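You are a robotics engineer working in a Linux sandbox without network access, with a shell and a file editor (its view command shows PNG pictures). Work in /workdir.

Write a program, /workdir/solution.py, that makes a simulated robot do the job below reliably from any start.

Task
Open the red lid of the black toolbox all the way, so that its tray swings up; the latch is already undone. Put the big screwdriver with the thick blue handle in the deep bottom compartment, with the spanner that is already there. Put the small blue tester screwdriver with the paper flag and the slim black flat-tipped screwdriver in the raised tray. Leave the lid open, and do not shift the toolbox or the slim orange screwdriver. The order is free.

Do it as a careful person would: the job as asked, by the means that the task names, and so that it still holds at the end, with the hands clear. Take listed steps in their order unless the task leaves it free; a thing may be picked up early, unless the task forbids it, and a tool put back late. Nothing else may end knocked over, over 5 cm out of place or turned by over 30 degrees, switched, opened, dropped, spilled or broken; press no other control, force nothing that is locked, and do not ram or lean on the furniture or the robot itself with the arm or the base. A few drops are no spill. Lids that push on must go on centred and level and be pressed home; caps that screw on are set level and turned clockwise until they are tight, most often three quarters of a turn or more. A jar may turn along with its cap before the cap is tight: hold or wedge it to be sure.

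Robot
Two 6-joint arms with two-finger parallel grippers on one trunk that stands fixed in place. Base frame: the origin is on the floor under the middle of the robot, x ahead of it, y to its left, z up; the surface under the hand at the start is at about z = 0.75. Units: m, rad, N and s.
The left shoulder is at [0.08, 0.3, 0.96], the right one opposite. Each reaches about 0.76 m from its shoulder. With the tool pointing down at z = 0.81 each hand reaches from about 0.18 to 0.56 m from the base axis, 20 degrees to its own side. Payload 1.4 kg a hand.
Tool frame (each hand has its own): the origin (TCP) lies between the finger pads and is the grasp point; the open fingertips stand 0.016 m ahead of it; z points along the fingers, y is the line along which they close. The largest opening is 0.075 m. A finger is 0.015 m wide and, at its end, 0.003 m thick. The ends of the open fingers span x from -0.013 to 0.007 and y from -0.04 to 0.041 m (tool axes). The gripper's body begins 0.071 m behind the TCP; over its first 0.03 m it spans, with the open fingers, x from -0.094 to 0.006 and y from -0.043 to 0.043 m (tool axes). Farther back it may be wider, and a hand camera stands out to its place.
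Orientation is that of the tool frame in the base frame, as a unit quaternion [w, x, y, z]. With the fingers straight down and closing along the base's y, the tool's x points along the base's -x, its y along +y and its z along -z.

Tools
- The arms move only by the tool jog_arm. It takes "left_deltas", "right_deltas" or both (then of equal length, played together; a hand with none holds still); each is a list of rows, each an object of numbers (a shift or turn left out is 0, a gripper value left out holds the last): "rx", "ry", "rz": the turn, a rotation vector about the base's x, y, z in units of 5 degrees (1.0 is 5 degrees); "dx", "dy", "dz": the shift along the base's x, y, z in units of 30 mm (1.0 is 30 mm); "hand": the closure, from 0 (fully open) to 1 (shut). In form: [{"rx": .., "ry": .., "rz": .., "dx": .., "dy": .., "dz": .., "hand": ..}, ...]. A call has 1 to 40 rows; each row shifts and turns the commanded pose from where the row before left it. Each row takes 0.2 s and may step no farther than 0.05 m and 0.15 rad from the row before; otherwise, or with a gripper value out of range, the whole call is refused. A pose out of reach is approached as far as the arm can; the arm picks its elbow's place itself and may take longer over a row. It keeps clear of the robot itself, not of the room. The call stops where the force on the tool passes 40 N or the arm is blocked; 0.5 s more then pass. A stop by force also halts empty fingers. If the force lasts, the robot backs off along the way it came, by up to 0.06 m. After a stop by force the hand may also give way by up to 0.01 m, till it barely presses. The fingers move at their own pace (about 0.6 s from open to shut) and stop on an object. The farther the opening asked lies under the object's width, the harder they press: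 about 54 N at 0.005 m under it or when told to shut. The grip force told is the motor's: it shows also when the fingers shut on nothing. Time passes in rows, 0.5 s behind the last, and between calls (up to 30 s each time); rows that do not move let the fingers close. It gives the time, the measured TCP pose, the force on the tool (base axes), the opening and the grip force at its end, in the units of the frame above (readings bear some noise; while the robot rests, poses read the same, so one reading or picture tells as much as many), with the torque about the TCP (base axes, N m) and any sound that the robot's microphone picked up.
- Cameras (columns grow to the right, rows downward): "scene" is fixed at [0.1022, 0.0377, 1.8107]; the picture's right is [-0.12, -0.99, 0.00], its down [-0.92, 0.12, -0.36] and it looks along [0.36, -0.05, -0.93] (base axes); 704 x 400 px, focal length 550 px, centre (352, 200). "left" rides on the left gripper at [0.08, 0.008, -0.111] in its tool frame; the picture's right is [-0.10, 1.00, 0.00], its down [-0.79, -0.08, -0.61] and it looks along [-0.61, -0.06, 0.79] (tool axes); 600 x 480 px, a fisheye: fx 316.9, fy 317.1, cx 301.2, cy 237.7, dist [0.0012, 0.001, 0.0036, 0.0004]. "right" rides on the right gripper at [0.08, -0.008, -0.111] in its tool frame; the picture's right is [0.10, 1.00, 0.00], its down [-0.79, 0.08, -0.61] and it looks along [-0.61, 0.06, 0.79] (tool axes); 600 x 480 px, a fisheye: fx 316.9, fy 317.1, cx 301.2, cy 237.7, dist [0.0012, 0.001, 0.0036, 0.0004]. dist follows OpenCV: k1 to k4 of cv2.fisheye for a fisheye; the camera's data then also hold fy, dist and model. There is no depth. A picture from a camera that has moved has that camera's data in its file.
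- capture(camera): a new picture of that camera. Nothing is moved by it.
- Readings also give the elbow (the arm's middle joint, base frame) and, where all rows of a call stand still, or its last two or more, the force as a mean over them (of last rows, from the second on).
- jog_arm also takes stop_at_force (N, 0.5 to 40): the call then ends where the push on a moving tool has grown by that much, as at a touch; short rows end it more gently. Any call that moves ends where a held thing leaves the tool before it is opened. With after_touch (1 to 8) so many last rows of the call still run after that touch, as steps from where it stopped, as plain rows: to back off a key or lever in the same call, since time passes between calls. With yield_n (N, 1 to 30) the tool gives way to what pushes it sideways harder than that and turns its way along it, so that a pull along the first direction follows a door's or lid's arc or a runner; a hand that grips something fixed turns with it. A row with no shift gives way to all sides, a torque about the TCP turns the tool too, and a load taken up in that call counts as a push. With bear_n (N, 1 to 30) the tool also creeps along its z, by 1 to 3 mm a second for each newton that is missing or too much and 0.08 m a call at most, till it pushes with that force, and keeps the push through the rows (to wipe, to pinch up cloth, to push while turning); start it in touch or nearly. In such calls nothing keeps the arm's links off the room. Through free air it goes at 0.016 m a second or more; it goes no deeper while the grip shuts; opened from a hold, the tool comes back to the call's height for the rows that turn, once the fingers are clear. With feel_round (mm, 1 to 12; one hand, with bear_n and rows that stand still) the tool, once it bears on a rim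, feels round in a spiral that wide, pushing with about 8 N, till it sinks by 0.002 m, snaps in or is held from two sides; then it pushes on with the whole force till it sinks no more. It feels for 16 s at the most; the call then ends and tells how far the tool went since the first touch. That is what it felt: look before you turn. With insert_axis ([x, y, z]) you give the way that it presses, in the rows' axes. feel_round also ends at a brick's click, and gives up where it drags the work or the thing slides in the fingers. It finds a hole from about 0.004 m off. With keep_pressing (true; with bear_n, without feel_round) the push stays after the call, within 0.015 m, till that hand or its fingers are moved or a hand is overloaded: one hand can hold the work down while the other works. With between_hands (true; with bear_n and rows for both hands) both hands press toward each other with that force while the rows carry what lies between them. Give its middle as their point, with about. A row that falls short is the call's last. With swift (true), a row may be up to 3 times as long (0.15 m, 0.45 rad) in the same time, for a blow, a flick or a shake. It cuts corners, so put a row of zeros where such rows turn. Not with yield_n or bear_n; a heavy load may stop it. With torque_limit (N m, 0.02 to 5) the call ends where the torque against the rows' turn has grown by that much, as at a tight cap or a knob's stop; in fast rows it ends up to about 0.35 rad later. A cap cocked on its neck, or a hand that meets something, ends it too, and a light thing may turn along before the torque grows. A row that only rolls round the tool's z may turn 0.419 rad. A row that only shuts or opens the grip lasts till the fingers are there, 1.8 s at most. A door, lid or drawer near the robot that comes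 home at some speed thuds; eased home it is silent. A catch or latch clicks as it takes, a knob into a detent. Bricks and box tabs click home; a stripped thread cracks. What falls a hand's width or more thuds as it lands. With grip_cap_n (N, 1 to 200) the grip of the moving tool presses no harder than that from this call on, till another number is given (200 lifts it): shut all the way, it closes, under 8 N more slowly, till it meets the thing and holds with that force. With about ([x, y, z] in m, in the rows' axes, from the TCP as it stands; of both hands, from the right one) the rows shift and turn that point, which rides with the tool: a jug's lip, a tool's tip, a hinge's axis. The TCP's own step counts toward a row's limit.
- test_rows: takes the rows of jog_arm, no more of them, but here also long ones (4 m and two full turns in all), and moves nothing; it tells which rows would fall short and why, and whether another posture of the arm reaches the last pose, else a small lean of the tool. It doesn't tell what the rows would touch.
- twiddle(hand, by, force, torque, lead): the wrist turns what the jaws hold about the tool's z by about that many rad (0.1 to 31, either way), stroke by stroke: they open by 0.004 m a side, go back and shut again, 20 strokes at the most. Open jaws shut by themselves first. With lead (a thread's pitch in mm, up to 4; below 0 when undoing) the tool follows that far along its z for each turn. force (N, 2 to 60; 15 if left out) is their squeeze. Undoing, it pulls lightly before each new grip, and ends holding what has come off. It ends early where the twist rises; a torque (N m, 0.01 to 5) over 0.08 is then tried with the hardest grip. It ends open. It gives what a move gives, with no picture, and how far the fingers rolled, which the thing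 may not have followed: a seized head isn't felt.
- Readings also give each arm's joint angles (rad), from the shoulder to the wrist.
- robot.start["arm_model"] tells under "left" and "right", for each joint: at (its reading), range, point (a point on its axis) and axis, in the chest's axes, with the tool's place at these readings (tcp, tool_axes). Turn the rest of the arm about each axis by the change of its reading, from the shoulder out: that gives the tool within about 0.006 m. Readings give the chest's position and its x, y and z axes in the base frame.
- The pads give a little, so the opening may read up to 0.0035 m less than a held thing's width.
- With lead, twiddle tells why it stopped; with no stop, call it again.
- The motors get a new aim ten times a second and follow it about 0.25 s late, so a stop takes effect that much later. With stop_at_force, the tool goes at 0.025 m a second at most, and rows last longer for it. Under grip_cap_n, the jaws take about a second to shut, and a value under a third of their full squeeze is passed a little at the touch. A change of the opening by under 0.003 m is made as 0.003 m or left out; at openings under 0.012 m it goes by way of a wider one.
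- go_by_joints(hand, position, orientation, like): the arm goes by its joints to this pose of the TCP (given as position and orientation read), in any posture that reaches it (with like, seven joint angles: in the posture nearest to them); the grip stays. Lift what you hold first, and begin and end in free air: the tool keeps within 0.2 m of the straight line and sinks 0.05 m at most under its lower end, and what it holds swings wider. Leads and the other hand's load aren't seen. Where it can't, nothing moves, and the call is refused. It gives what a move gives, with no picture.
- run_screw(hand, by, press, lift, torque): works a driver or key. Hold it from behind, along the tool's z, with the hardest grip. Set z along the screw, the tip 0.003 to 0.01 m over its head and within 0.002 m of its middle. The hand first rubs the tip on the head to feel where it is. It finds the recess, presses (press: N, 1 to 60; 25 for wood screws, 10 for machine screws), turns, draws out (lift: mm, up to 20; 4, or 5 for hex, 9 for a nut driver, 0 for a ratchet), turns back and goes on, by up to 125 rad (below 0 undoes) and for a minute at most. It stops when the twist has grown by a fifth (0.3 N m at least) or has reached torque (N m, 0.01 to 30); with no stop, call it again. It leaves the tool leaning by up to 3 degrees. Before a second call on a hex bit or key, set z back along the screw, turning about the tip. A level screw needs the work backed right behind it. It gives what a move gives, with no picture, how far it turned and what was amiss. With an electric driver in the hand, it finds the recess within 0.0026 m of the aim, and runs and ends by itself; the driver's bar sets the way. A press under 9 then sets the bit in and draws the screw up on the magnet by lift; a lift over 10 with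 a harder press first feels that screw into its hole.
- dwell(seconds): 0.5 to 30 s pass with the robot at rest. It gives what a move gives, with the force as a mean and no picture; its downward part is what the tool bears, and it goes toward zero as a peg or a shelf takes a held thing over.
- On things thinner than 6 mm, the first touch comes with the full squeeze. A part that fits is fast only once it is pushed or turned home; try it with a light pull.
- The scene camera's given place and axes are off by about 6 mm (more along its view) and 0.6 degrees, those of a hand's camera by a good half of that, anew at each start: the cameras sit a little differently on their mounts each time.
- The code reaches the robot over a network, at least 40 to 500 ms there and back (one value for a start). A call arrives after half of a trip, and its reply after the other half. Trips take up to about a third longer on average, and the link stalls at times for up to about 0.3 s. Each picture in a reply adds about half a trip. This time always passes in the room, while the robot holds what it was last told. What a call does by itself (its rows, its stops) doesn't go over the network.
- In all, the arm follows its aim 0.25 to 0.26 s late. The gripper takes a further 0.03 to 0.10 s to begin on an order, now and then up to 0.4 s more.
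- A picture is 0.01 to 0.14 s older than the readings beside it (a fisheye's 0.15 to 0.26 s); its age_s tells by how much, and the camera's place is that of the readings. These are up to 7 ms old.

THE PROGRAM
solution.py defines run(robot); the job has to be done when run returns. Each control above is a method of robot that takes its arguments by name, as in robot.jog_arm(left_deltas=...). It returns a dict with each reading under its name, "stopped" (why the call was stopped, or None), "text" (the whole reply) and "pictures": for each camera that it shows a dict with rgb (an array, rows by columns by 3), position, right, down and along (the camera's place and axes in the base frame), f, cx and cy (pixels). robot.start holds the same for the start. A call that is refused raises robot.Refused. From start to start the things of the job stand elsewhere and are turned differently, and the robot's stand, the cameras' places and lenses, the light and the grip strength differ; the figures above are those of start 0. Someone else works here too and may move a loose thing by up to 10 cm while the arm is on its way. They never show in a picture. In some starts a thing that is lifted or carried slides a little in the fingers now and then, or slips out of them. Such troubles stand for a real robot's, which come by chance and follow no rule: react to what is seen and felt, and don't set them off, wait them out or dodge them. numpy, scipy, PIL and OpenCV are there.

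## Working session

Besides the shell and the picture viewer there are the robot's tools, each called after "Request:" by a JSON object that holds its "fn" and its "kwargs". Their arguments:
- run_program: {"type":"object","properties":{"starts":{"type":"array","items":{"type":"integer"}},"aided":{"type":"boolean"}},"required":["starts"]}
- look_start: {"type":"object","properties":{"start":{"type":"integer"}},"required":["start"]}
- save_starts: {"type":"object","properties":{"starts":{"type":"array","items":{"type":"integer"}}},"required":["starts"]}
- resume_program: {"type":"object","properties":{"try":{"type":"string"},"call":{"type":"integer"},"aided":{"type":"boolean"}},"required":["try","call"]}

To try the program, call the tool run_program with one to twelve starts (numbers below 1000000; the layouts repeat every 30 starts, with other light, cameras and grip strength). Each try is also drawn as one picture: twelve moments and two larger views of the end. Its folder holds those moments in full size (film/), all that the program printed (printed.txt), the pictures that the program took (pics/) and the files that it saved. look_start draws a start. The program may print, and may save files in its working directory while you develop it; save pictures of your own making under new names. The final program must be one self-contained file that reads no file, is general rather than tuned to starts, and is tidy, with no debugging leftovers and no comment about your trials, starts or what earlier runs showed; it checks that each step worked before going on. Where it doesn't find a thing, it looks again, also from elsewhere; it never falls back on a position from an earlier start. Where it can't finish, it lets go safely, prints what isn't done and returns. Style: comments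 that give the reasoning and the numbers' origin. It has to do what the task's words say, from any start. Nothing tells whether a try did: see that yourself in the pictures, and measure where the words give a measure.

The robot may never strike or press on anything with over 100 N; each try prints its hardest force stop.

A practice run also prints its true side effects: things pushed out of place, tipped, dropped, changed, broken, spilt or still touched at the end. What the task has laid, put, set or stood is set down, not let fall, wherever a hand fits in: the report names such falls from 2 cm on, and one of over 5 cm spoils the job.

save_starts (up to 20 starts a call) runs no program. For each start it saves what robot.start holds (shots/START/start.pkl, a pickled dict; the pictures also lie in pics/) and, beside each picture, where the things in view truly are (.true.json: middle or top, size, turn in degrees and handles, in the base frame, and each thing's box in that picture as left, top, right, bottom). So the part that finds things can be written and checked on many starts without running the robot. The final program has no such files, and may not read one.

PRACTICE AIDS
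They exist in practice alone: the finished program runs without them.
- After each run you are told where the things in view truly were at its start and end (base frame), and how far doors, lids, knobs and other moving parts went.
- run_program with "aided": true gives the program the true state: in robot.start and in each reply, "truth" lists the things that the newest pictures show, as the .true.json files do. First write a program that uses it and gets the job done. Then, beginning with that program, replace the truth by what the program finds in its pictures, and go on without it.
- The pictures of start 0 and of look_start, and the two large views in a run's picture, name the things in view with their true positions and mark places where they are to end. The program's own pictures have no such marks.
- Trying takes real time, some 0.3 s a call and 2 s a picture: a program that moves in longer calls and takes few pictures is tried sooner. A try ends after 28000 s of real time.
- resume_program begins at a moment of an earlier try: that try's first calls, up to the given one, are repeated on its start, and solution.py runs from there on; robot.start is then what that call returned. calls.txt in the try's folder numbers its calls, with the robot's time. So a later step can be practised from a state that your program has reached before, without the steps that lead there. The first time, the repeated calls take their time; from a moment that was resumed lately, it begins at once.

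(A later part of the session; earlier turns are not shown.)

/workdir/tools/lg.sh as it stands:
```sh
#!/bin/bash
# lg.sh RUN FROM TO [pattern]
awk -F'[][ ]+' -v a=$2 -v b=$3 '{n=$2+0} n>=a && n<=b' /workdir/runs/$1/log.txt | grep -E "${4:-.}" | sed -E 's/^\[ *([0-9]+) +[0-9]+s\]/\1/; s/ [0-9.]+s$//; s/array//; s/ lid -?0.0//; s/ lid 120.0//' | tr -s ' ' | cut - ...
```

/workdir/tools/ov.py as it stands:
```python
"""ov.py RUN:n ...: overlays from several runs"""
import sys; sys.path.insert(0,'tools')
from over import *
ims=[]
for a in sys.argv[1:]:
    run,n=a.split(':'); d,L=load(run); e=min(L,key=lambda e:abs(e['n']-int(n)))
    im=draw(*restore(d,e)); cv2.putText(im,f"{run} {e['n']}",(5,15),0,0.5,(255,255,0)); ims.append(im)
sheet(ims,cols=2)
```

Request:
{"fn": "run_program", "kwargs": {"starts": [40,43,49,23,38,15], "aided": false}}

```text
start 40: the program ran to its end; ended at 281 s after 125 calls; force stops 0; side effects: none; picture: runs/024_start40/film.png
truly, at the start (base frame, m): toolbox lid middle [0.539, 0.044, 0.871], turned to -0.0 degrees (shut 0.0, open 120.0); big cross-head screwdriver middle [0.477, 0.302, 0.76], turned -43.0 degrees; mains tester screwdriver middle [0.584, -0.22, 0.756], turned -42.0 degrees; toolbox tray inside top [0.546, 0.019, 0.834], turned -90.0 degrees; slim flat screwdriver middle [0.613, 0.21, 0.755], turned 175.0 degrees; tester flag label middle [0.585, -0.247, 0.754], turned to 4.0 degrees (shut 0.0, open 170.0); slim cross-head screwdriver middle [0.608, -0.356, 0.755], turned 0.0 degrees; toolbox latch middle [0.462, 0.044, 0.81], turned to 160.0 degrees (shut 0.0, open 160.0); toolbox handle middle [0.568, 0.044, 0.88], turned to -0.0 degrees (shut 0.0, open 90.0); toolbox middle [0.536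, 0.044, 0.797], turned -90.0 degrees; right cable port cover middle [0.8, -0.399, 0.738], turned -90.0 degrees
truly, at the end (base frame, m): toolbox lid middle [0.674, 0.044, 0.897], turned to 120.0 degrees (shut 0.0, open 120.0); big cross-head screwdriver middle [0.516, 0.048, 0.763], turned -95.0 degrees; toolbox bottom top [0.528, 0.044, 0.754], turned -90.0 degrees; mains tester screwdriver middle [0.638, 0.023, 0.868], turned 93.0 degrees; toolbox tray inside top [0.621, 0.019, 0.862], turned -90.0 degrees; slim flat screwdriver middle [0.623, 0.038, 0.867], turned 86.0 degrees
truly, parts that move: toolbox lid turns from 0 (shut) to 120 (open) degrees: -0 at the start, -0 to 120 on the way, 120 at the end; tester flag label turns from 0 (shut) to 170 (open) degrees: 4 at the start, 3.7 to 4.1 on the way, 3.7 at the end; toolbox latch turns from 0 (shut) to 160 (open) degrees: 160 at the start, 160 to 160 on the way, 160 at the end; toolbox handle turns from 0 (shut) to 90 (open) degrees: -0 at the start, -0 to -0 on the way, 0 at the end; toolbox tray turns from 0 (shut) to 120 (open) degrees: 120 at the start, 120 to 120 on the way, 120 at the end; right tray link turns from 0 (shut) to 120 (open) degrees: 120 at the start, 120 to 120 on the way, 120 at the end; left tray link turns from 0 (shut) to 120 (open) degrees: 120 at the start, 120 to 120 on the way, 120 at the end
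125 Done: the lid is open and the screwdrivers are in their places.
125 END cpu 42

start 43: the program ran to its end; ended at 234 s after 119 calls; force stops 0; side effects: none; picture: runs/024_start43/film.png
truly, at the start (base frame, m): toolbox lid middle [0.573, -0.05, 0.871], turned to -0.0 degrees (shut 0.0, open 120.0); big cross-head screwdriver middle [0.426, 0.161, 0.76], turned -90.0 degrees; mains tester screwdriver middle [0.458, -0.334, 0.756], turned 163.0 degrees; toolbox tray inside top [0.58, -0.075, 0.834], turned -90.0 degrees; slim flat screwdriver middle [0.564, 0.206, 0.755], turned 118.0 degrees; tester flag label middle [0.446, -0.309, 0.754], turned to 4.0 degrees (shut 0.0, open 170.0); toolbox latch middle [0.496, -0.05, 0.81], turned to 160.0 degrees (shut 0.0, open 160.0); slim cross-head screwdriver middle [0.642, -0.45, 0.755], turned 0.0 degrees; toolbox middle [0.57, -0.05, 0.797], turned -90.0 degrees; toolbox handle middle [0.602, -0.05, 0.88], turned to -0.0 degrees (shut 0.0, open 90.0); right cable port cover middle [0.75, -0.399, 0.738], turned -90.0 degrees
truly, at the end (base frame, m): toolbox lid middle [0.708, -0.05, 0.897], turned to 120.0 degrees (shut 0.0, open 120.0); big cross-head screwdriver middle [0.543, -0.043, 0.763], turned -93.0 degrees; toolbox bottom top [0.562, -0.05, 0.754], turned -90.0 degrees; mains tester screwdriver middle [0.663, -0.065, 0.868], turned 91.0 degrees; toolbox tray inside top [0.655, -0.075, 0.862], turned -90.0 degrees; slim flat screwdriver middle [0.683, -0.039, 0.867], turned 89.0 degrees
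truly, parts that move: toolbox lid turns from 0 (shut) to 120 (open) degrees: -0 at the start, -0 to 120 on the way, 120 at the end; tester flag label turns from 0 (shut) to 170 (open) degrees: 4 at the start, 3.8 to 4.1 on the way, 3.8 at the end; toolbox latch turns from 0 (shut) to 160 (open) degrees: 160 at the start, 160 to 160 on the way, 160 at the end; toolbox handle turns from 0 (shut) to 90 (open) degrees: -0 at the start, -0 to 0.1 on the way, 0.1 at the end; left tray link turns from 0 (shut) to 120 (open) degrees: 120 at the start, 120 to 120 on the way, 120 at the end; toolbox tray turns from 0 (shut) to 120 (open) degrees: 120 at the start, 120 to 120 on the way, 120 at the end; right tray link turns from 0 (shut) to 120 (open) degrees: 120 at the start, 120 to 120 on the way, 120 at the end
119 Done: the lid is open and the screwdrivers are in their places.
119 END cpu 35

start 49: the program ran to its end; ended at 316 s after 156 calls; force stops 0; side effects: none; picture: runs/024_start49/film.png
truly, at the start (base frame, m): toolbox lid middle [0.662, -0.05, 0.871], turned to -0.0 degrees (shut 0.0, open 120.0); big cross-head screwdriver middle [0.5, 0.157, 0.76], turned 121.0 degrees; mains tester screwdriver middle [0.569, -0.334, 0.756], turned 8.0 degrees; toolbox tray inside top [0.669, -0.075, 0.834], turned -90.0 degrees; slim flat screwdriver middle [0.639, 0.245, 0.755], turned -14.0 degrees; tester flag label middle [0.59, -0.352, 0.754], turned to 4.0 degrees (shut 0.0, open 170.0); toolbox latch middle [0.585, -0.05, 0.81], turned to 160.0 degrees (shut 0.0, open 160.0); slim cross-head screwdriver middle [0.731, -0.45, 0.755], turned 0.0 degrees; toolbox middle [0.659, -0.05, 0.797], turned -90.0 degrees; toolbox handle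 middle [0.691, -0.05, 0.88], turned to -0.0 degrees (shut 0.0, open 90.0)
truly, at the end (base frame, m): toolbox lid middle [0.798, -0.051, 0.897], turned to 120.0 degrees (shut 0.0, open 120.0); big cross-head screwdriver middle [0.66, -0.06, 0.774], turned 104.0 degrees; toolbox bottom top [0.652, -0.051, 0.754], turned -90.0 degrees; mains tester screwdriver middle [0.752, -0.079, 0.868], turned 92.0 degrees; toolbox tray inside top [0.745, -0.076, 0.862], turned -90.0 degrees; slim flat screwdriver middle [0.773, -0.085, 0.867], turned 88.0 degrees
truly, parts that move: toolbox lid turns from 0 (shut) to 120 (open) degrees: -0 at the start, -0 to 120 on the way, 120 at the end; tester flag label turns from 0 (shut) to 170 (open) degrees: 4 at the start, 1.6 to 4.1 on the way, 1.6 at the end; toolbox latch turns from 0 (shut) to 160 (open) degrees: 160 at the start, 160 to 160 on the way, 160 at the end; toolbox handle turns from 0 (shut) to 90 (open) degrees: -0 at the start, -0 to -0 on the way, 0 at the end; left tray link turns from 0 (shut) to 120 (open) degrees: 120 at the start, 120 to 120 on the way, 120 at the end; toolbox tray turns from 0 (shut) to 120 (open) degrees: 120 at the start, 120 to 120 on the way, 120 at the end; right tray link turns from 0 (shut) to 120 (open) degrees: 120 at the start, 120 to 120 on the way, 120 at the end
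156 Done: the lid is open and the screwdrivers are in their places.
156 END cpu 59

start 23: the program ran to its end; ended at 394 s after 162 calls; force stops 0; side effects: none; picture: runs/024_start23/film.png
truly, at the start (base frame, m): toolbox lid middle [0.649, -0.1, 0.871], turned to -0.0 degrees (shut 0.0, open 120.0); big cross-head screwdriver middle [0.531, 0.264, 0.76], turned -86.0 degrees; mains tester screwdriver middle [0.635, -0.371, 0.756], turned -78.0 degrees; toolbox tray inside top [0.656, -0.125, 0.834], turned -90.0 degrees; slim flat screwdriver middle [0.539, 0.145, 0.755], turned -169.0 degrees; tester flag label middle [0.619, -0.393, 0.754], turned to 4.0 degrees (shut 0.0, open 170.0); toolbox latch middle [0.572, -0.1, 0.81], turned to 160.0 degrees (shut 0.0, open 160.0); toolbox middle [0.646, -0.1, 0.797], turned -90.0 degrees; toolbox handle middle [0.678, -0.1, 0.88], turned to -0.0 degrees (shut 0.0, open 90.0); slim cross-head screwdriver middle [0.718, -0.5, 0.755], turned 0.0 degrees
truly, at the end (base frame, m): toolbox lid middle [0.784, -0.1, 0.897], turned to 120.0 degrees (shut 0.0, open 120.0); big cross-head screwdriver middle [0.656, -0.11, 0.774], turned 89.0 degrees; toolbox bottom top [0.638, -0.1, 0.754], turned -90.0 degrees; mains tester screwdriver middle [0.732, -0.122, 0.868], turned 100.0 degrees; toolbox tray inside top [0.731, -0.125, 0.862], turned -90.0 degrees; slim flat screwdriver middle [0.742, -0.109, 0.866], turned 102.0 degrees
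truly, parts that move: toolbox lid turns from 0 (shut) to 120 (open) degrees: -0 at the start, -0 to 120 on the way, 120 at the end; tester flag label turns from 0 (shut) to 170 (open) degrees: 4 at the start, 2.9 to 4.1 on the way, 2.9 at the end; toolbox latch turns from 0 (shut) to 160 (open) degrees: 160 at the start, 160 to 160 on the way, 160 at the end; toolbox handle turns from 0 (shut) to 90 (open) degrees: -0 at the start, -0 to -0 on the way, 0 at the end; left tray link turns from 0 (shut) to 120 (open) degrees: 120 at the start, 120 to 120 on the way, 120 at the end; toolbox tray turns from 0 (shut) to 120 (open) degrees: 120 at the start, 120 to 120 on the way, 120 at the end; right tray link turns from 0 (shut) to 120 (open) degrees: 120 at the start, 120 to 120 on the way, 120 at the end
162 Done: the lid is open and the screwdrivers are in their places.
162 END cpu 60

start 38: the program ran to its end; ended at 314 s after 151 calls; force stops 0; side effects: none; picture: runs/024_start38/film.png
truly, at the start (base frame, m): toolbox lid middle [0.539, -0.037, 0.871], turned to -0.0 degrees (shut 0.0, open 120.0); big cross-head screwdriver middle [0.471, 0.254, 0.76], turned 156.0 degrees; mains tester screwdriver middle [0.628, -0.273, 0.756], turned 55.0 degrees; toolbox tray inside top [0.546, -0.062, 0.834], turned -90.0 degrees; slim flat screwdriver middle [0.551, 0.154, 0.755], turned -31.0 degrees; slim cross-head screwdriver middle [0.608, -0.437, 0.755], turned 0.0 degrees; toolbox latch middle [0.462, -0.037, 0.81], turned to 160.0 degrees (shut 0.0, open 160.0); tester flag label middle [0.655, -0.269, 0.754], turned to 4.0 degrees (shut 0.0, open 170.0); toolbox handle middle [0.568, -0.037, 0.88], turned to -0.0 degrees (shut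 0.0, open 90.0); toolbox middle [0.536, -0.037, 0.797], turned -90.0 degrees; right cable port cover middle [0.8, -0.349, 0.738], turned -90.0 degrees
truly, at the end (base frame, m): toolbox lid middle [0.674, -0.037, 0.897], turned to 120.0 degrees (shut 0.0, open 120.0); big cross-head screwdriver middle [0.512, -0.034, 0.769], turned 99.0 degrees; toolbox bottom top [0.528, -0.037, 0.754], turned -90.0 degrees; mains tester screwdriver middle [0.615, -0.058, 0.868], turned 90.0 degrees; toolbox tray inside top [0.621, -0.062, 0.862], turned -90.0 degrees; slim flat screwdriver middle [0.639, -0.05, 0.867], turned -88.0 degrees
truly, parts that move: toolbox lid turns from 0 (shut) to 120 (open) degrees: -0 at the start, -0 to 120 on the way, 120 at the end; toolbox latch turns from 0 (shut) to 160 (open) degrees: 160 at the start, 160 to 160 on the way, 160 at the end; tester flag label turns from 0 (shut) to 170 (open) degrees: 4 at the start, 3.5 to 4.1 on the way, 3.5 at the end; toolbox handle turns from 0 (shut) to 90 (open) degrees: -0 at the start, -0 to -0 on the way, 0 at the end; toolbox tray turns from 0 (shut) to 120 (open) degrees: 120 at the start, 120 to 120 on the way, 120 at the end; left tray link turns from 0 (shut) to 120 (open) degrees: 120 at the start, 120 to 120 on the way, 120 at the end; right tray link turns from 0 (shut) to 120 (open) degrees: 120 at the start, 120 to 120 on the way, 120 at the end
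151 Done: the lid is open and the screwdrivers are in their places.
151 END cpu 53

start 15: the program ran to its end; ended at 386 s after 127 calls; force stops 0; side effects: none; picture: runs/024_start15/film.png
truly, at the start (base frame, m): toolbox lid middle [0.539, 0.145, 0.871], turned to -0.0 degrees (shut 0.0, open 120.0); big cross-head screwdriver middle [0.45, 0.421, 0.76], turned -90.0 degrees; mains tester screwdriver middle [0.558, -0.081, 0.756], turned -91.0 degrees; toolbox tray inside top [0.546, 0.12, 0.834], turned -90.0 degrees; slim flat screwdriver middle [0.53, 0.426, 0.755], turned 114.0 degrees; toolbox latch middle [0.462, 0.145, 0.81], turned to 160.0 degrees (shut 0.0, open 160.0); toolbox handle middle [0.568, 0.145, 0.88], turned to -0.0 degrees (shut 0.0, open 90.0); toolbox middle [0.536, 0.145, 0.797], turned -90.0 degrees; slim cross-head screwdriver middle [0.608, -0.255, 0.755], turned 0.0 degrees; tester flag label middle [0.538, -0.099, 0.754], turned to 4.0 degrees (shut 0.0, open 170.0); right cable port cover middle [0.8, -0.349, 0.738], turned -90.0 degrees
truly, at the end (base frame, m): toolbox lid middle [0.672, 0.144, 0.897], turned to 120.0 degrees (shut 0.0, open 120.0); big cross-head screwdriver middle [0.514, 0.145, 0.763], turned -94.0 degrees; toolbox bottom top [0.526, 0.145, 0.754], turned -90.0 degrees; mains tester screwdriver middle [0.558, -0.081, 0.756], turned -91.0 degrees; toolbox tray inside top [0.619, 0.119, 0.862], turned -90.0 degrees; slim flat screwdriver middle [0.624, 0.126, 0.867], turned 99.0 degrees
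truly, parts that move: toolbox lid turns from 0 (shut) to 120 (open) degrees: -0 at the start, -0 to 120 on the way, 120 at the end; toolbox latch turns from 0 (shut) to 160 (open) degrees: 160 at the start, 160 to 160 on the way, 160 at the end; toolbox handle turns from 0 (shut) to 90 (open) degrees: -0 at the start, -0 to -0 on the way, 0 at the end; tester flag label turns from 0 (shut) to 170 (open) degrees: 4 at the start, 4 to 4 on the way, 4 at the end; toolbox tray turns from 0 (shut) to 120 (open) degrees: 120 at the start, 120 to 120 on the way, 120 at the end; left tray link turns from 0 (shut) to 120 (open) degrees: 120 at the start, 120 to 120 on the way, 120 at the end; right tray link turns from 0 (shut) to 120 (open) degrees: 120 at the start, 120 to 120 on the way, 120 at the end
85 Setback: the blue tester is not where it was seen.
127 Not done: the blue tester was not seen in its place.
127 END cpu 86
```

```bash
cd /workdir; W=175 tools/lg.sh 024_start15 80 100 'spot|PLAN|SETB|sight|fit (l|r)' | grep -v orange; OMP_NUM_THREADS=1 python3 tools/ov.py 024_start15:85 024_start15:93
```

```text
81 spot scene slim black table 0.46 (([ 826.1, -469.1, 755.2]), 327) 
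81 spot scene blue teste table 0.79 (([560.7, -82.6, 757. ]), 269) 
81 spot scene slim black table 0.46 (([ 826.1, -469.1, 755.2]), 327) 
81 spot scene slim black table 0.46 (([ 826.1, -469.1, 755.2]), 327) 
81 spot scene slim black tray 1.00 (([627.2, 122.4, 867.2]), 100) 
81 PLAN the blue tester: left cost 9.4 flips 00 grasp [16.9 21. -0.9] tray [ 82. -15.3 7.7 -4.4 4.9 -26.2]
85 fit left open=True good 79 share 0.57 box [539.3 144.4 -0.5] tcp [ 5.4 -177.7 53.6] moved [-0.3 1.7 -0.6] err [ -1.2 -1.6 7.8 -22.2 16.4 25.8]
85 spot left blue teste table 0.00 None 
85 sight False tcp moved [0. 0. 0.] tool moved [0. 0. 0.] err 
85 SETBACK the blue tester is not where it was seen
87 spot scene blue teste table 0.79 (([560.4, -82.6, 757. ]), 269) 
89 fit right open=True good 0 share 0.00 box [538.9 145. -0.6] tcp [ 17.1 -262. 154. ] moved [0. 0. 0.] err [ -8.2 9.6 -6.9 -0.7 -18.7 0.6]
89 spot right blue teste table 0.87 (([561.6, -81.6, 757. ]), 270) 
89 PLAN the blue tester: left cost 9.5 flips 00 grasp [14.5 22.7 -4.2] tray [ 81.3 -10.4 7.2 -3.4 4.3 -25.4]
93 fit left open=True good 81 share 0.61 box [539.3 144.5 -0.5] tcp [ 2.4 -177.9 52.1] moved [-1.8 -1.8 1.3] err [ -4.8 -3.5 3.6 -20. 8.6 32. ]
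93 spot left blue teste table 0.00 None 
93 sight False tcp moved [0. 0. 0.] tool moved [0. 0. 0.] err 
93 SETBACK the blue tester is not where it was seen
95 spot scene blue teste table 0.79 (([560.1, -82.4, 757. ]), 270) 
97 fit right open=True good 0 share 0.00 box [538.8 145. -0.6] tcp [ 16.2 -262.2 153.9] moved [0. 0. 0.] err [ -7.9 9.4 -6.6 -0.7 -18.9 0.5]
97 spot right blue teste table 0.89 (([561., -86., 757.]), 269) 
97 PLAN the blue tester: left cost 9.5 flips 01 grasp [16.1 21.7 -6. ] tray [89.2 -6.6 8.2 -5.4 2.8 22.5]
```

View /workdir/pics/a.png

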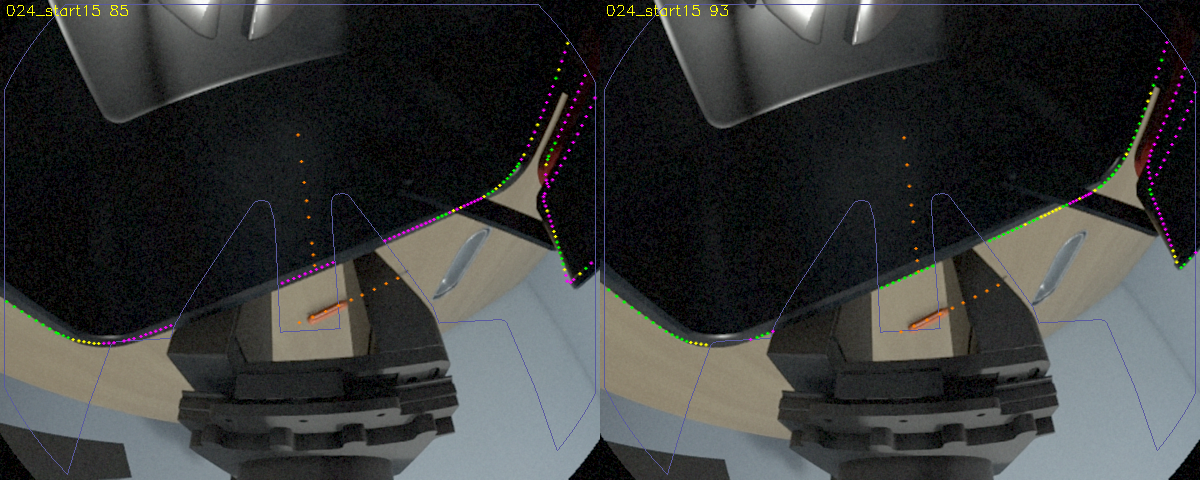

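```bash
cd /workdir; wc -l src/*; cat src/d_plan.py
```

```text
  301 src/a_geometry.py
  352 src/b_vision.py
  296 src/c_robot.py
  254 src/d_plan.py
  311 src/e_job.py
 1514 total
# ---------------------------------------------------------------------------------------------------------- planning
# Costs are scaled so that 1 is a mild drawback; from TOO_COSTLY on, something would touch or be out of reach.

STAND_OFF = 0.04        # a grasp is approached straight along the fingers from this far
LET_GO = 0.008          # the fingers open by this much to let go
TRAVEL_GAP = 0.04       # kept from everything on the way; covers the errors of an arm that has not yet seen the box
TOO_COSTLY = 50
DETOUR = 3              # the cost of setting a screwdriver down on the table and taking it anew
GRASP_RANGE = np.array([[-35 * DEG, -30 * DEG, -0.015], [42 * DEG, 30 * DEG, 0.008]])


def crowding(gaps, wanted):
    """Cost of passing closer than wanted: 1 for 4 mm too close, and steep under 3 mm from touching."""
    return (over(wanted - gaps).max(-1) / 0.004) ** 2 + (over(np.minimum(wanted, 0.003) - gaps).max(-1) / 0.001) ** 2


def spread(tool):
    """The opening for a grasp: 10 mm to spare on either side."""
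    return tool.thickness + 0.02


def grasp_pose(tool, flip, x, lying=None):
    """The pose at which the shut fingers hold the handle, their lowest corner on what it lies on.

    x: the hand's pitch and lean, and its shift along the handle. lying: (middle, heading), if not the present ones.
    """
    middle, heading = lying or (tool.middle, tool.heading)
    pitch, lean, shift = np.moveaxis(x, -1, 0)
    R = attitude(heading + flip * np.pi, pitch, lean)
    inward = attitude(heading + flip * np.pi, 0.0, lean)[..., 2]
    tip = TIP_CORNERS[0] + np.clip(0.5 - pitch, 0, 1)[..., None] * (TIP_CORNERS[1] - TIP_CORNERS[0])
    radius = tool.thickness / 2
    depth = (radius - (radius + 0.002) * abs(np.sin(lean))) / np.cos(lean)
    depth -= 0.006 * np.sin(abs(pitch)) * over(1 - 2 * abs(pitch))      # the corner is this much lower than tip
    taken = middle + (tool.grip + shift)[..., None] * turn(2, heading)[..., 0]
    return taken + depth[..., None] * inward - apply(R, tip), R


def in_hand(tool, p, R):
    """The screwdriver's middle and axis in the tool frame, once the fingers have centred it."""
    back = np.swapaxes(R, -1, -2)
    taken, axis = apply(back, tool.handle() - p), unit(back @ tool.axis() * [1, 0, 1])
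    return taken * [1, 0, 1] - tool.grip * axis, axis


def grasp_style(tool, x):
    """Leaning lifts one fingertip off the table, which a slim handle bears badly."""
    return ((x / [0.6, 0.12 + 6 * tool.thickness, 0.01]) ** 2).sum(-1)


def grasp_cost(world, arm, tool, flip, x, lying=None):
    p, R = grasp_pose(tool, flip, x, lying)
    cost, bay = grasp_style(tool, x), TABLETOP if lying else tool.bay
    for back in (0, STAND_OFF):
        q = arm.joints(p - back * R[..., 2], R)
        cost = cost + arm.strain(q) + crowding(world.gaps(arm, q, hand_balls(spread(tool)), tool, bay), 0.016)
    return cost


def laid(world, tool, bay, flip, x):
    """The screwdriver's middle and heading once it lies at x."""
    return (world.from_box(vec(x[..., 0], x[..., 1], bay.floor * MM + tool.thickness / 2)),
            world.x[2] + (0.5 + flip) * np.pi + x[..., 3])


def lay_pose(world, tool, hold, bay, flip, x):
    """x: the screwdriver's middle (x, y) in the box frame, its gap to the floor, its skew and dip, the hand's lean."""
    middle, heading = laid(world, tool, bay, flip, x)
    own_y = vec(0, np.sign(-hold[1][..., 0]), 0)
    own = np.stack(np.broadcast_arrays(hold[1], own_y, np.cross(hold[1], own_y)), -2)
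    R = turn(2, heading) @ turn(1, x[..., 4]) @ turn(0, x[..., 5]) @ own
    return middle + x[..., 2:3] * UP - apply(R, hold[0]), R


def lay_range(bay):
    return np.array([*bay.middles, (3, 40), (-bay.skew, bay.skew), (-17, 17), (-70, 70)]).T * np.repeat([MM, DEG], 3)


def lay_cost(world, arm, tool, hold, bay, flip, x):
    p, R = lay_pose(world, tool, hold, bay, flip, x)
    load, hand = tool.balls(*hold), hand_balls(tool.thickness + LET_GO)
    balls = np.concatenate([np.broadcast_to(hand, load.shape[:-2] + hand.shape), load], -2)
    cost = ((x[:, [2, 4, 5]] / [0.007, 0.1, 0.6]) ** 2).sum(-1)
    if bay == TABLETOP:                         # 15 pixels inside the bare table, where it will be seen again
        pixels = world.overview.project(p[:, None] + load[..., :3] @ np.swapaxes(R, -1, -2))
        cost += (over(15 - View.sample(world.overview.inland, pixels)).max(-1) / 2) ** 2
    else:
        middle, heading = laid(world, tool, bay, flip, x)
        axis = turn(2, heading)[..., 0]
        lying, handle = tool.balls(middle, axis), world.to_box(middle + tool.grip * axis)
        cost += 20 * np.tanh((abs(handle[:, :1] - np.array(bay.lanes) * MM).min(-1) / 0.04) ** 2)     # a wish, not a must
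        cost += (x[:, 3] / 0.3) ** 2 + ((x[:, 1] - np.mean(bay.middles[1]) * MM) / 0.04) ** 2
        for other in world.tools:
            if other.bay == bay and other is not tool:  # beside it, not on top of it
                cost += (over(0.004 + lying[..., 3] - other.distance(lying[..., :3])).max(-1) / 0.005) ** 2
    for back in (0, 0.025):
        q = arm.joints(p - back * R[..., 2], R)
        gaps = world.gaps(arm, q, balls, tool)  # the hand's body counts most, since it would shove the box
        cost += arm.strain(q) + crowding(gaps, 0.011) + crowding(gaps[:, FINGER_BALLS:len(hand)], 0.011)
    return cost


@dataclass
class Carry:
    """A plan to take a screwdriver and lay it down. The flips turn the hand and the laid tool end for end."""
    cost: float
    arm: Arm
    grasp_flip: int
    grasp: np.ndarray
    bay: Bay
    lay_flip: int
    lay: np.ndarray


def plan_stowing(world, arm, tool, grasp_flip, lay_flip, reach_it=True):
    """The best grasp and place together, since the grasp decides how the hand will stand in the box."""
    def cost(x):
        hold = in_hand(tool, *grasp_pose(tool, grasp_flip, x[:, :3]))
        taking = grasp_cost(world, arm, tool, grasp_flip, x[:, :3]) if reach_it else grasp_style(tool, x[:, :3])
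        return taking + lay_cost(world, arm, tool, hold, tool.goal, lay_flip, x[:, 3:])

    total, x = search(cost, *np.hstack([GRASP_RANGE, lay_range(tool.goal)]), samples=600)
    return Carry(total, arm, grasp_flip, x[:3], tool.goal, lay_flip, x[3:])


def plan_relay(world, tool):
    """A move to a place on the table from which the best grasp for the box can be had, by either hand."""
    last = min((plan_stowing(world, arm, tool, a, b, False) for arm in world.arms for a in (0, 1) for b in (0, 1)),
               key=lambda plan: plan.cost)
    plans = []
    for arm, flip in product(world.arms, (0, 1)):
        taking, grasp = search(lambda x: grasp_cost(world, arm, tool, flip, x), *GRASP_RANGE)
        if taking < TOO_COSTLY:
            hold = in_hand(tool, *grasp_pose(tool, flip, grasp))
            passing, lay = search(lambda x: lay_cost(world, arm, tool, hold, TABLETOP, 0, x) + grasp_cost(
                world, last.arm, tool, last.grasp_flip, last.grasp, laid(world, tool, TABLETOP, 0, x)),
                *lay_range(TABLETOP), samples=1500)
            plans.append(Carry(taking + passing + last.cost + DETOUR, arm, flip, grasp, TABLETOP, 0, lay))
    return plans


def plan_carry(world, tool, may_relay):
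    plans = [plan_stowing(world, arm, tool, a, b) for arm in world.arms for a in (0, 1) for b in (0, 1)]
    if may_relay and min(plan.cost for plan in plans) > 12:
        plans += plan_relay(world, tool)
    best = min(plans, key=lambda plan: plan.cost)
    if best.cost > TOO_COSTLY:
        raise Setback(f'no way was found to carry {tool.name}')
    return best


def plan_laying(world, arm):
    """Where the hand can leave what it holds: in its place if that can be had, or else on the table."""
    for bay in (arm.tool.goal, TABLETOP):
        for flip in (0, 1):
            total, x = search(lambda x: lay_cost(world, arm, arm.tool, arm.hold, bay, flip, x), *lay_range(bay))
            if total < TOO_COSTLY * 0.7:
                return Carry(total, arm, None, None, bay, flip, x)
    raise Setback(f'no place was found to lay {arm.tool.name}')


def view_posture(world, arm, target, distance, elevation, bearing=None):
    """A posture from which the hand's camera has target in the free half of its picture, about as asked."""
    def postures(x):
        sight = turn(2, x[:, 0]) @ turn(1, x[:, 1] - np.pi / 2) @ DOWN @ turn(2, x[:, 3])
        R = sight @ turn(1, 15 * DEG)                   # the fingers hide what lies over 30 degrees off their axis
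        return arm.joints(target - x[:, 2:3] * sight[..., 2] - R @ arm.mount[0], R)

    def cost(x):
        q = postures(x)
        wishes = ((x - [bearing or 0, elevation, distance, 0]) / [2 if bearing is None else 0.4, 0.15, 0.04, 1]) ** 2
        return wishes.sum(-1) + arm.strain(q) + crowding(world.gaps(arm, q, arm.balls()), TRAVEL_GAP + 0.015)

    total, x = search(cost, [-2, 20 * DEG, 0.2, -1.5], [2, 100 * DEG, 0.6, 1.5])
    return total, postures(x[None])[0]


# The lid's catch is 8 mm deep, and under it there are 9 mm of room above the hanging latch. The hand is held level
# with its jaws open one above the other, and the lower fingertip goes into that room. It does not slide on the lid
# until that is half open, so it has to follow the catch's own arc, or it would drag the box along. After that it
# pushes on the lid's inside; at about 85 degrees the lid tips over and settles wide open.
HOOK_WAIT, HOOK_NEAR, HOOK_IN = np.array([[-125, 0, 100], [-90, 0, 91], [-71, 0, 91]]) * MM
HOOK_ARC = HINGE + (LID_RADIUS + MM) * turn(1, np.array([2, 6, 12, 20, 30, 40, 50]) * DEG) @ [-1, 0, 0]
HOOK_PUSH = np.array([[10, 0, 207], [60, 0, 207], [125, 0, 197]]) * MM


def hook_pose(world, x, points):
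    """The poses that put the lower fingertip's leading corner at these points.

    x: the hand's heading at the catch and over the tray, its pitch and its roll.
    """
    first, last, pitch, roll = np.moveaxis(x, -1, 0)[..., None]
    R = attitude(first + (last - first) * np.clip(points[:, 0] / 0.1, 0, 1), pitch) @ turn(2, roll)
    corner = np.where(R[..., 0, :1] > 0, *TIP_CORNERS) - vec(0, np.sign(R[..., 2, 1]) * FULL_OPENING / 2, 0)
    return world.from_box(points - apply(R, corner)), turn(2, world.x[2]) @ R


def plan_hook(world):
    def cost(arm, x):
        p, R = hook_pose(world, x, np.array([HOOK_WAIT, HOOK_IN, HOOK_ARC[-1], HOOK_PUSH[-1]]))
        # The lid is 35 mm deep, so the hand's body has to stay farther than that behind the pushing fingertip.
        body = world.to_box(p[:, -1:] + apply(R[:, -1:], BODY_BALLS[:, :3]))[..., 0] + BODY_BALLS[:, 3]
        style = ((x[:, :3] - [0, 0, 87 * DEG]) / [0.25, 0.4, 0.1]) ** 2
        return style.sum(-1) + arm.strain(arm.joints(p, R)).sum(-1) + crowding(HOOK_PUSH[-1, 0] - body, 0.05)

    plans = [(*search(lambda x: cost(arm, x), [-0.55, -0.55, 80 * DEG, roll], [0.55, 0.55, 90 * DEG, roll], 100, 1), arm)
             for arm in world.arms for roll in (-np.pi / 2, np.pi / 2)]
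    total, x, arm = min(plans, key=lambda plan: plan[0])
    if total > TOO_COSTLY:
        raise Setback('the lid is out of reach')
    return arm, x


def plan_route(world, arm, goal):
    """Postures, a row apart, from the present one to goal, and the room that is left at each."""
    ends, balls = np.array([arm.posture(), goal]), arm.balls()
    end_gaps, end_points = world.gaps(arm, ends, balls), arm.cover(ends, balls)[0]
    knots = np.r_[0, 0, 0, np.linspace(0, 1, 4), 1, 1, 1]

    def bends(count):
        """Shares of the way, closer near the ends where it is tight, and the weights of four bends at each."""
        shares = (1 - np.cos(np.linspace(0, np.pi, count))) / 2
        weights = BSpline.design_matrix(shares, knots, 3).toarray()[:, 1:-1]
        return lambda x: ends[0] + shares[:, None] * (ends[1] - ends[0]) + weights @ x.reshape(*x.shape[:-1], 4, 6)

    def faults(q):
        # The room that is asked for round each ball grows, as it moves away, from what it has at either end.
        away = norm(arm.cover(q, balls)[0][..., None, :, :] - end_points)
        wanted = np.minimum((end_gaps - 0.002 + 0.3 * away).min(-2), TRAVEL_GAP)
        gaps = world.gaps(arm, q, balls)
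        return gaps, wanted, over(arm.strain(q) - arm.strain(ends).max())

    def cost(x):
        gaps, wanted, strain = faults(coarse(x))
        short = (over(wanted - gaps).max(-1) / 0.007) ** 2 + (over(np.minimum(wanted, 0.013) - gaps).max(-1) / 0.0006) ** 2
        return (short + strain).mean(-1) + (x ** 2).sum(-1)

    coarse, fine, best = bends(24), bends(200), None
    for raised, folded in ((0, 0), (0.3, 0), (0.6, 0.3), (0.3, 0.7)):      # first guesses: shoulder back, elbow in
        x = np.tile([0, -raised - folded / 2, folded, raised / 2 - folded / 2, 0, 0], 4)
        total, x = lowest(cost, np.full(24, -1.5), np.full(24, 1.5), [x], 60)
        gaps, wanted, _ = faults(fine(x))
        if (gaps > np.minimum(wanted, 0.013) - 0.004).all() and (best is None or total < best[0]):
            best = total, fine(x), gaps.min(-1)
        if best and best[0] < 3:
            break
    if best is None:
        raise Setback(f'no free way was found for the {arm.name} arm')
    _, q, room = best
    p, R, _ = forward(arm.side, q)
    steps = np.maximum(norm(np.diff(p, axis=0)), 0.3 * norm(rotvec(R[1:] @ np.swapaxes(R[:-1], 1, 2))))
    rows = np.r_[0, np.cumsum(steps / np.clip(0.7 * room[1:], 0.007, 0.03))]            # slow where it is tight
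    chosen = np.searchsorted(rows, np.linspace(0, rows[-1], int(rows[-1]) + 2)[1:]).clip(0, len(q) - 1)
    return q[chosen], room[chosen]
```

```bash
cd /workdir; cat src/e_job.py
```

```text
# ----------------------------------------------------------------------------------------------------------- the job

PARKED = np.array([1.3, 0.3, 1.3, 1.15, 0, 0])          # swung out to the side, 0.2 m over the table
AHEAD = np.array([0.5, 0.0, TABLE + 0.1])               # the middle of what the hands can reach
ROUNDS = 24                                             # the job takes five if nothing goes wrong
TURNS = 6                                               # tries for each screwdriver, and for the lid
WORK_AREA = np.array([[x, y, TABLE] for x in (0.21, 0.8) for y in (-0.8, 0.8)])     # from the table's edge to beyond reach
# Where a hand camera looks for what the scene camera misses: beside the box, before it, behind it, farther off, in it.
HAUNTS = np.array([[0, 270, 0], [0, -270, 0], [-190, 0, 0], [170, 200, 0], [170, -200, 0],
                   [-120, 420, 0], [-120, -420, 0], [0, 0, 50]]) * MM


def mirrored(arm, q):
    return q * [arm.side, 1, 1, 1, arm.side, arm.side]


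def travel(world, arm, goal):
    if norm(goal - arm.posture()) > 0.03:
        arm.follow(plan_route(world, arm, goal)[0])


def park(world, but=None):
    """One arm works at a time; the other one waits at the side."""
    for arm in world.arms:
        if arm is not but and norm(mirrored(arm, PARKED) - arm.posture()) > 0.2:
            travel(world, arm, mirrored(arm, PARKED))


def clear_the_view(world, arm):
    """Nothing is known yet of what lies under the hand, so it goes straight up before it swings aside."""
    arm.is_aside = True
    arm.calibrate(world.robot.start)
    p, R = arm.pose()
    arm.slide(p + 0.07 * UP, R, 0.02)
    way = np.linspace(arm.posture(), mirrored(arm, PARKED), 19)
    for part in (way[1:9], way[9:]):
        arm.follow(part)
        if arm.mount_support < 140:                     # something dark was behind the fingers
            arm.calibrate(world.robot.capture(camera=arm.name))


def look_at_box(world, arm):
    """From the front and 0.4 m away the whole outline is in view, which ties this arm's readings to the box."""
    for distance, elevation in ((0.38, 45 * DEG), (0.45, 60 * DEG)):
        travel(world, arm, view_posture(world, arm, world.from_box(0.08 * UP), distance, elevation, 0)[1])
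        if world.look(arm).fits:
            return
    raise Setback(f'the {arm.name} hand does not see the toolbox as expected')


def look_down(world, target):
    """A picture from 0.28 m above target, by the arm that gets there best."""
    _, q, arm = min(((*view_posture(world, arm, target, 0.28, 85 * DEG), arm) for arm in world.arms), key=lambda v: v[0])
    park(world, arm)
    if not arm.knows_box:
        look_at_box(world, arm)
    travel(world, arm, q)
    return world.look(arm)


def identify(view, tools, bay, centre, reach, enough):
    """Places those of the tools that the view shows in that bay. The best match is settled first, and masked."""
    tools = list(tools)
    while tools:
        (score, middle, heading), tool = max(((spot(view, tool, bay, centre, reach), tool) for tool in tools),
                                             key=lambda match: match[0][0])
        if score < enough:
            break
        tool.bay, tool.middle, tool.heading, tool.score = bay, middle, heading, score
        view.hide_tool(tool)
        tools.remove(tool)


def view_of(world, view, bay):
    """The part of a view in which that bay's floor shows."""
    if bay == TABLETOP:
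        view = copy(view) if view.arm else view.through(WORK_AREA, 0)
        world.hide_box(view)
        return view
    for z in (bay.floor + 8, bay.walls[2]):
        view = view.through(world.from_box(bay.corners(z)), 4)
    if view.ground == 'table':
        view.ground = 'box'
    if bay == BOTTOM:
        view.hide(world.from_box(np.vstack([TRAY.corners(TRAY.floor), TRAY.corners(TRAY.walls[2])])), 0)
    return view


def find_on_table(world, view, tools, centre, reach):
    view = view_of(world, view, TABLETOP)
    span = np.linspace(-reach, reach, 20) / 2
    view.hide_off_table(vec(centre[0] + span[:, None], centre[1] + span, TABLE))
    for tool in world.tools:
        if tool.bay == TABLETOP and tool not in tools:
            view.hide_tool(tool)
    identify(copy(view), tools, TABLETOP, centre, reach, SURE if view.arm else SEEN)
    return view


def find_in_box(world, view, tool):
    """The box's own edges match by up to 0.55, and its dark grooves match a black handle by up to 0.75."""
    enough = 0.8 if view.ground != 'change' and 'black' in tool.colour else SURE
    for bay in (tool.goal, BOTTOM if tool.goal == TRAY else TRAY):
        if tool.bay != tool.goal:
            identify(view_of(world, view, bay), [tool], bay, world.from_box(bay.corners(0).mean(0)), 0.13,
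                     max(enough, tool.score if tool.bay else 0))


def survey(world):
    """Finds the box and the screwdrivers, with both arms out of the way."""
    park(world)
    view = world.capture()
    if not world.recognise_box(view):
        for arm in world.arms:
            travel(world, arm, view_posture(world, arm, AHEAD, 0.45, 60 * DEG, 0)[1])
            recognised = world.recognise_box(world.capture(arm))
            park(world)
            if recognised:
                break
        else:
            raise Setback('the toolbox was not recognised')
        world.place(view, world.x)
    # The orange one keeps its place if it is out of sight; the others may have been moved, and must be seen anew.
    for tool in world.tools:
        if tool is world.handled or (tool.goal and tool.bay == TABLETOP):
            tool.bay = None
    tools = [tool for tool in world.tools if tool.bay in (None, TABLETOP)]
    world.overview = find_on_table(world, view, tools, world.from_box(0 * UP), 0.6)
    world.overview.inland = cv2.distanceTransform(world.overview.free, cv2.DIST_L2, 3)
    if world.handled:                                   # it counts as stowed only once it is seen in the box
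        find_in_box(world, view.since(world.scene), world.handled)
    world.scene, world.handled = view, None


def hunt(world, tool):
    """Looks for it from close by: first where it seemed to be, then all round."""
    targets = [*([tool.middle] if tool.bay else []), *world.from_box(HAUNTS)]
    tool.bay = None
    for target in targets:
        view = look_down(world, target)
        if (abs(world.to_box(target) - [0.03, 0, 0]) < [0.095, 0.13, 1]).all():
            for other in world.tools:
                if other.bay:
                    view.hide_tool(other)
            find_in_box(world, view, tool)
        else:
            find_on_table(world, view, [other for other in world.tools if not other.bay], target, 0.2)
        if tool.bay:
            return
    raise Setback(f'{tool.name} was not found')


def open_lid(world):
    arm, x = plan_hook(world)
    look_at_box(world, arm)
    arm.set_opening(FULL_OPENING)

    def pose(point):
        p, R = hook_pose(world, x, point[None])
        return p[0], R[0]

    travel(world, arm, arm.joints(*pose(HOOK_WAIT)))
    for point in (HOOK_WAIT, HOOK_NEAR, HOOK_NEAR):
        arm.settle(*pose(point))
        if not world.look(arm, 60).fits:                # so close, only the front of the box is in view
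            raise Setback('the catch is not where it was expected')
    arm.settle(*pose(HOOK_NEAR), 0.001)
    arm.slide(*pose((HOOK_NEAR + HOOK_IN) / 2))
    arm.slide(*pose(HOOK_IN), 0.005)
    for point in HOOK_ARC:
        arm.slide(*pose(point), 0.007)
    world.is_open = True                                # for the way back; the next survey tells whether it is
    for point in (*HOOK_PUSH, HOOK_PUSH[0] - [0.06, 0, 0]):
        arm.slide(*pose(point), 0.012)


def touch_down(arm, p, R, down):
    """Lowers the fingertips in steps of 3 mm until they stall 7 mm behind their aim, which takes about 5 N."""
    for depth in np.arange(-9, 22, 3) * MM:
        before = arm.pose()[0][2]
        arm.follow([arm.joints(p + depth * down, R)], free=False)
        z = arm.pose()[0][2]
        if before - z < 0.0012 and z - (p[2] - depth) > 0.007:
            break


def take(world, tool, plan):
    arm = plan.arm
    park(world, arm)
    if not arm.knows_box:
        look_at_box(world, arm)
    arm.set_opening(spread(tool))
    p, R = grasp_pose(tool, plan.grasp_flip, plan.grasp)
    travel(world, arm, arm.joints(p - STAND_OFF * R[:, 2], R))
    for _ in range(3):
        view = world.look(arm)
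        if tool.bay == TABLETOP and not world.sight(view_of(world, view, TABLETOP), tool):
            raise Setback(f'{tool.name} is not where it was seen')
        p, R = grasp_pose(tool, plan.grasp_flip, plan.grasp)
        if norm(p - STAND_OFF * R[:, 2] - arm.pose()[0]) < 0.012:
            break
        arm.settle(p - STAND_OFF * R[:, 2], R, 0.005)
    down = R[:, 2] - (R[:, 2] @ tool.axis()) * tool.axis()      # keeps the handle midway between the fingers
    down /= -down[2]
    arm.slide(p - 0.025 * down, R)
    arm.settle(p - 0.015 * down, R, 0.003)
    if tool.bay == TRAY:                                # the tray hangs on links and is not to be pressed
        arm.settle(p - 0.002 * down, R)
    else:                                               # heights are known to 5 mm, too little for a slim handle
        touch_down(arm, p, R, down)
    arm.close_on(tool.thickness)
    reached, R = arm.pose()
    arm.tool, arm.hold = tool, in_hand(tool, reached + (reached[2] - p[2]) * down, R)
    if not arm.holds():
        arm.tool = None
        arm.set_opening(spread(tool))
    arm.slide(reached - STAND_OFF * R[:, 2], R)
    if arm.tool is None:
        raise Setback(f'{tool.name} was missed')
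    tool.bay, tool.has_eluded, world.handled = None, False, tool


def check_hold(arm):
    if not arm.holds():
        tool, arm.tool = arm.tool, None
        raise Setback(f'{tool.name} has left the hand')


def lay(world, plan):
    arm, tool = plan.arm, plan.arm.tool

    def pose():
        _, plan.lay = lowest(lambda x: lay_cost(world, arm, tool, arm.hold, plan.bay, plan.lay_flip, x),
                             *lay_range(plan.bay), [plan.lay])
        return lay_pose(world, tool, arm.hold, plan.bay, plan.lay_flip, plan.lay)

    # The way is broken for a look before it gets tight, and again just short of its end.
    check_hold(arm)
    world.look(arm)
    postures, room = plan_route(world, arm, arm.joints(*pose()))
    arm.follow(postures[:np.flatnonzero(room >= min(0.025, room.max()))[-1] + 1])
    check_hold(arm)
    world.look(arm)
    p, R = pose()
    travel(world, arm, arm.joints(p - 0.015 * R[:, 2], R))
    check_hold(arm)
    world.look(arm)
    p, R = lay_pose(world, tool, arm.hold, plan.bay, plan.lay_flip, plan.lay)
    arm.slide(p, R, 0.006)
    check_hold(arm)
    arm.set_opening(arm.opening() + LET_GO + 0.002)
    arm.tool, tool.bay = None, plan.bay
    tool.middle, tool.heading = laid(world, tool, plan.bay, plan.lay_flip, plan.lay)
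    arm.slide(p - 0.025 * R[:, 2], R, 0.008)


def next_step(world):
    """Does what is due, judging by a fresh look. Returns whether there was anything left to try."""
    for arm in world.arms:
        if not arm.is_aside:
            clear_the_view(world, arm)
        if arm.tool:
            check_hold(arm)
            lay(world, plan_laying(world, arm))
    survey(world)
    if not world.is_open:
        world.lid_turns += 1
        if world.lid_turns <= TURNS:
            open_lid(world)
        return world.lid_turns <= TURNS
    left = [tool for tool in world.tools if tool.goal and tool.bay != tool.goal and tool.turns < TURNS]
    if left:
        tool = min(left, key=lambda tool: tool.turns // 3)      # one that keeps failing lets the others go first
        tool.turns += 1
        if not tool.bay or tool.score < SURE or tool.has_eluded:
            hunt(world, tool)
        if tool.bay != tool.goal:
            tool.has_eluded = True
            plan = plan_carry(world, tool, tool.turns < TURNS - 1)
            take(world, tool, plan)
            lay(world, plan)
    return bool(left)


def let_go(arm):
    """The last resort: lowers what the hand holds until it touches, leaves it there and rises again."""
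    p, R = arm.pose()
    with suppress(Setback):
        arm.send([{'dz': (TABLE + 0.015 - p[2]) / 0.03 / 40}] * 40, stop_at_force=8)
    arm.set_opening(arm.opening() + LET_GO)
    arm.tool = None
    arm.slide(p, R)


def run(robot):
    world = World(robot)
    for _ in range(ROUNDS):
        try:
            if not next_step(world):
                break
        except Setback as setback:
            print(f'Setback: {setback}.')
    else:                                               # out of rounds in the middle of a step
        with suppress(Setback):
            for arm in world.arms:
                if arm.tool:
                    let_go(arm)
            survey(world)
    undone = [] if world.is_open else ['the lid is not open']
    undone += [f'{tool.name} was not seen in its place' for tool in world.tools if tool.goal and tool.bay != tool.goal]
    print(f'Not done: {"; ".join(undone)}.' if undone else 'Done: the lid is open and the screwdrivers are in their places.')
```

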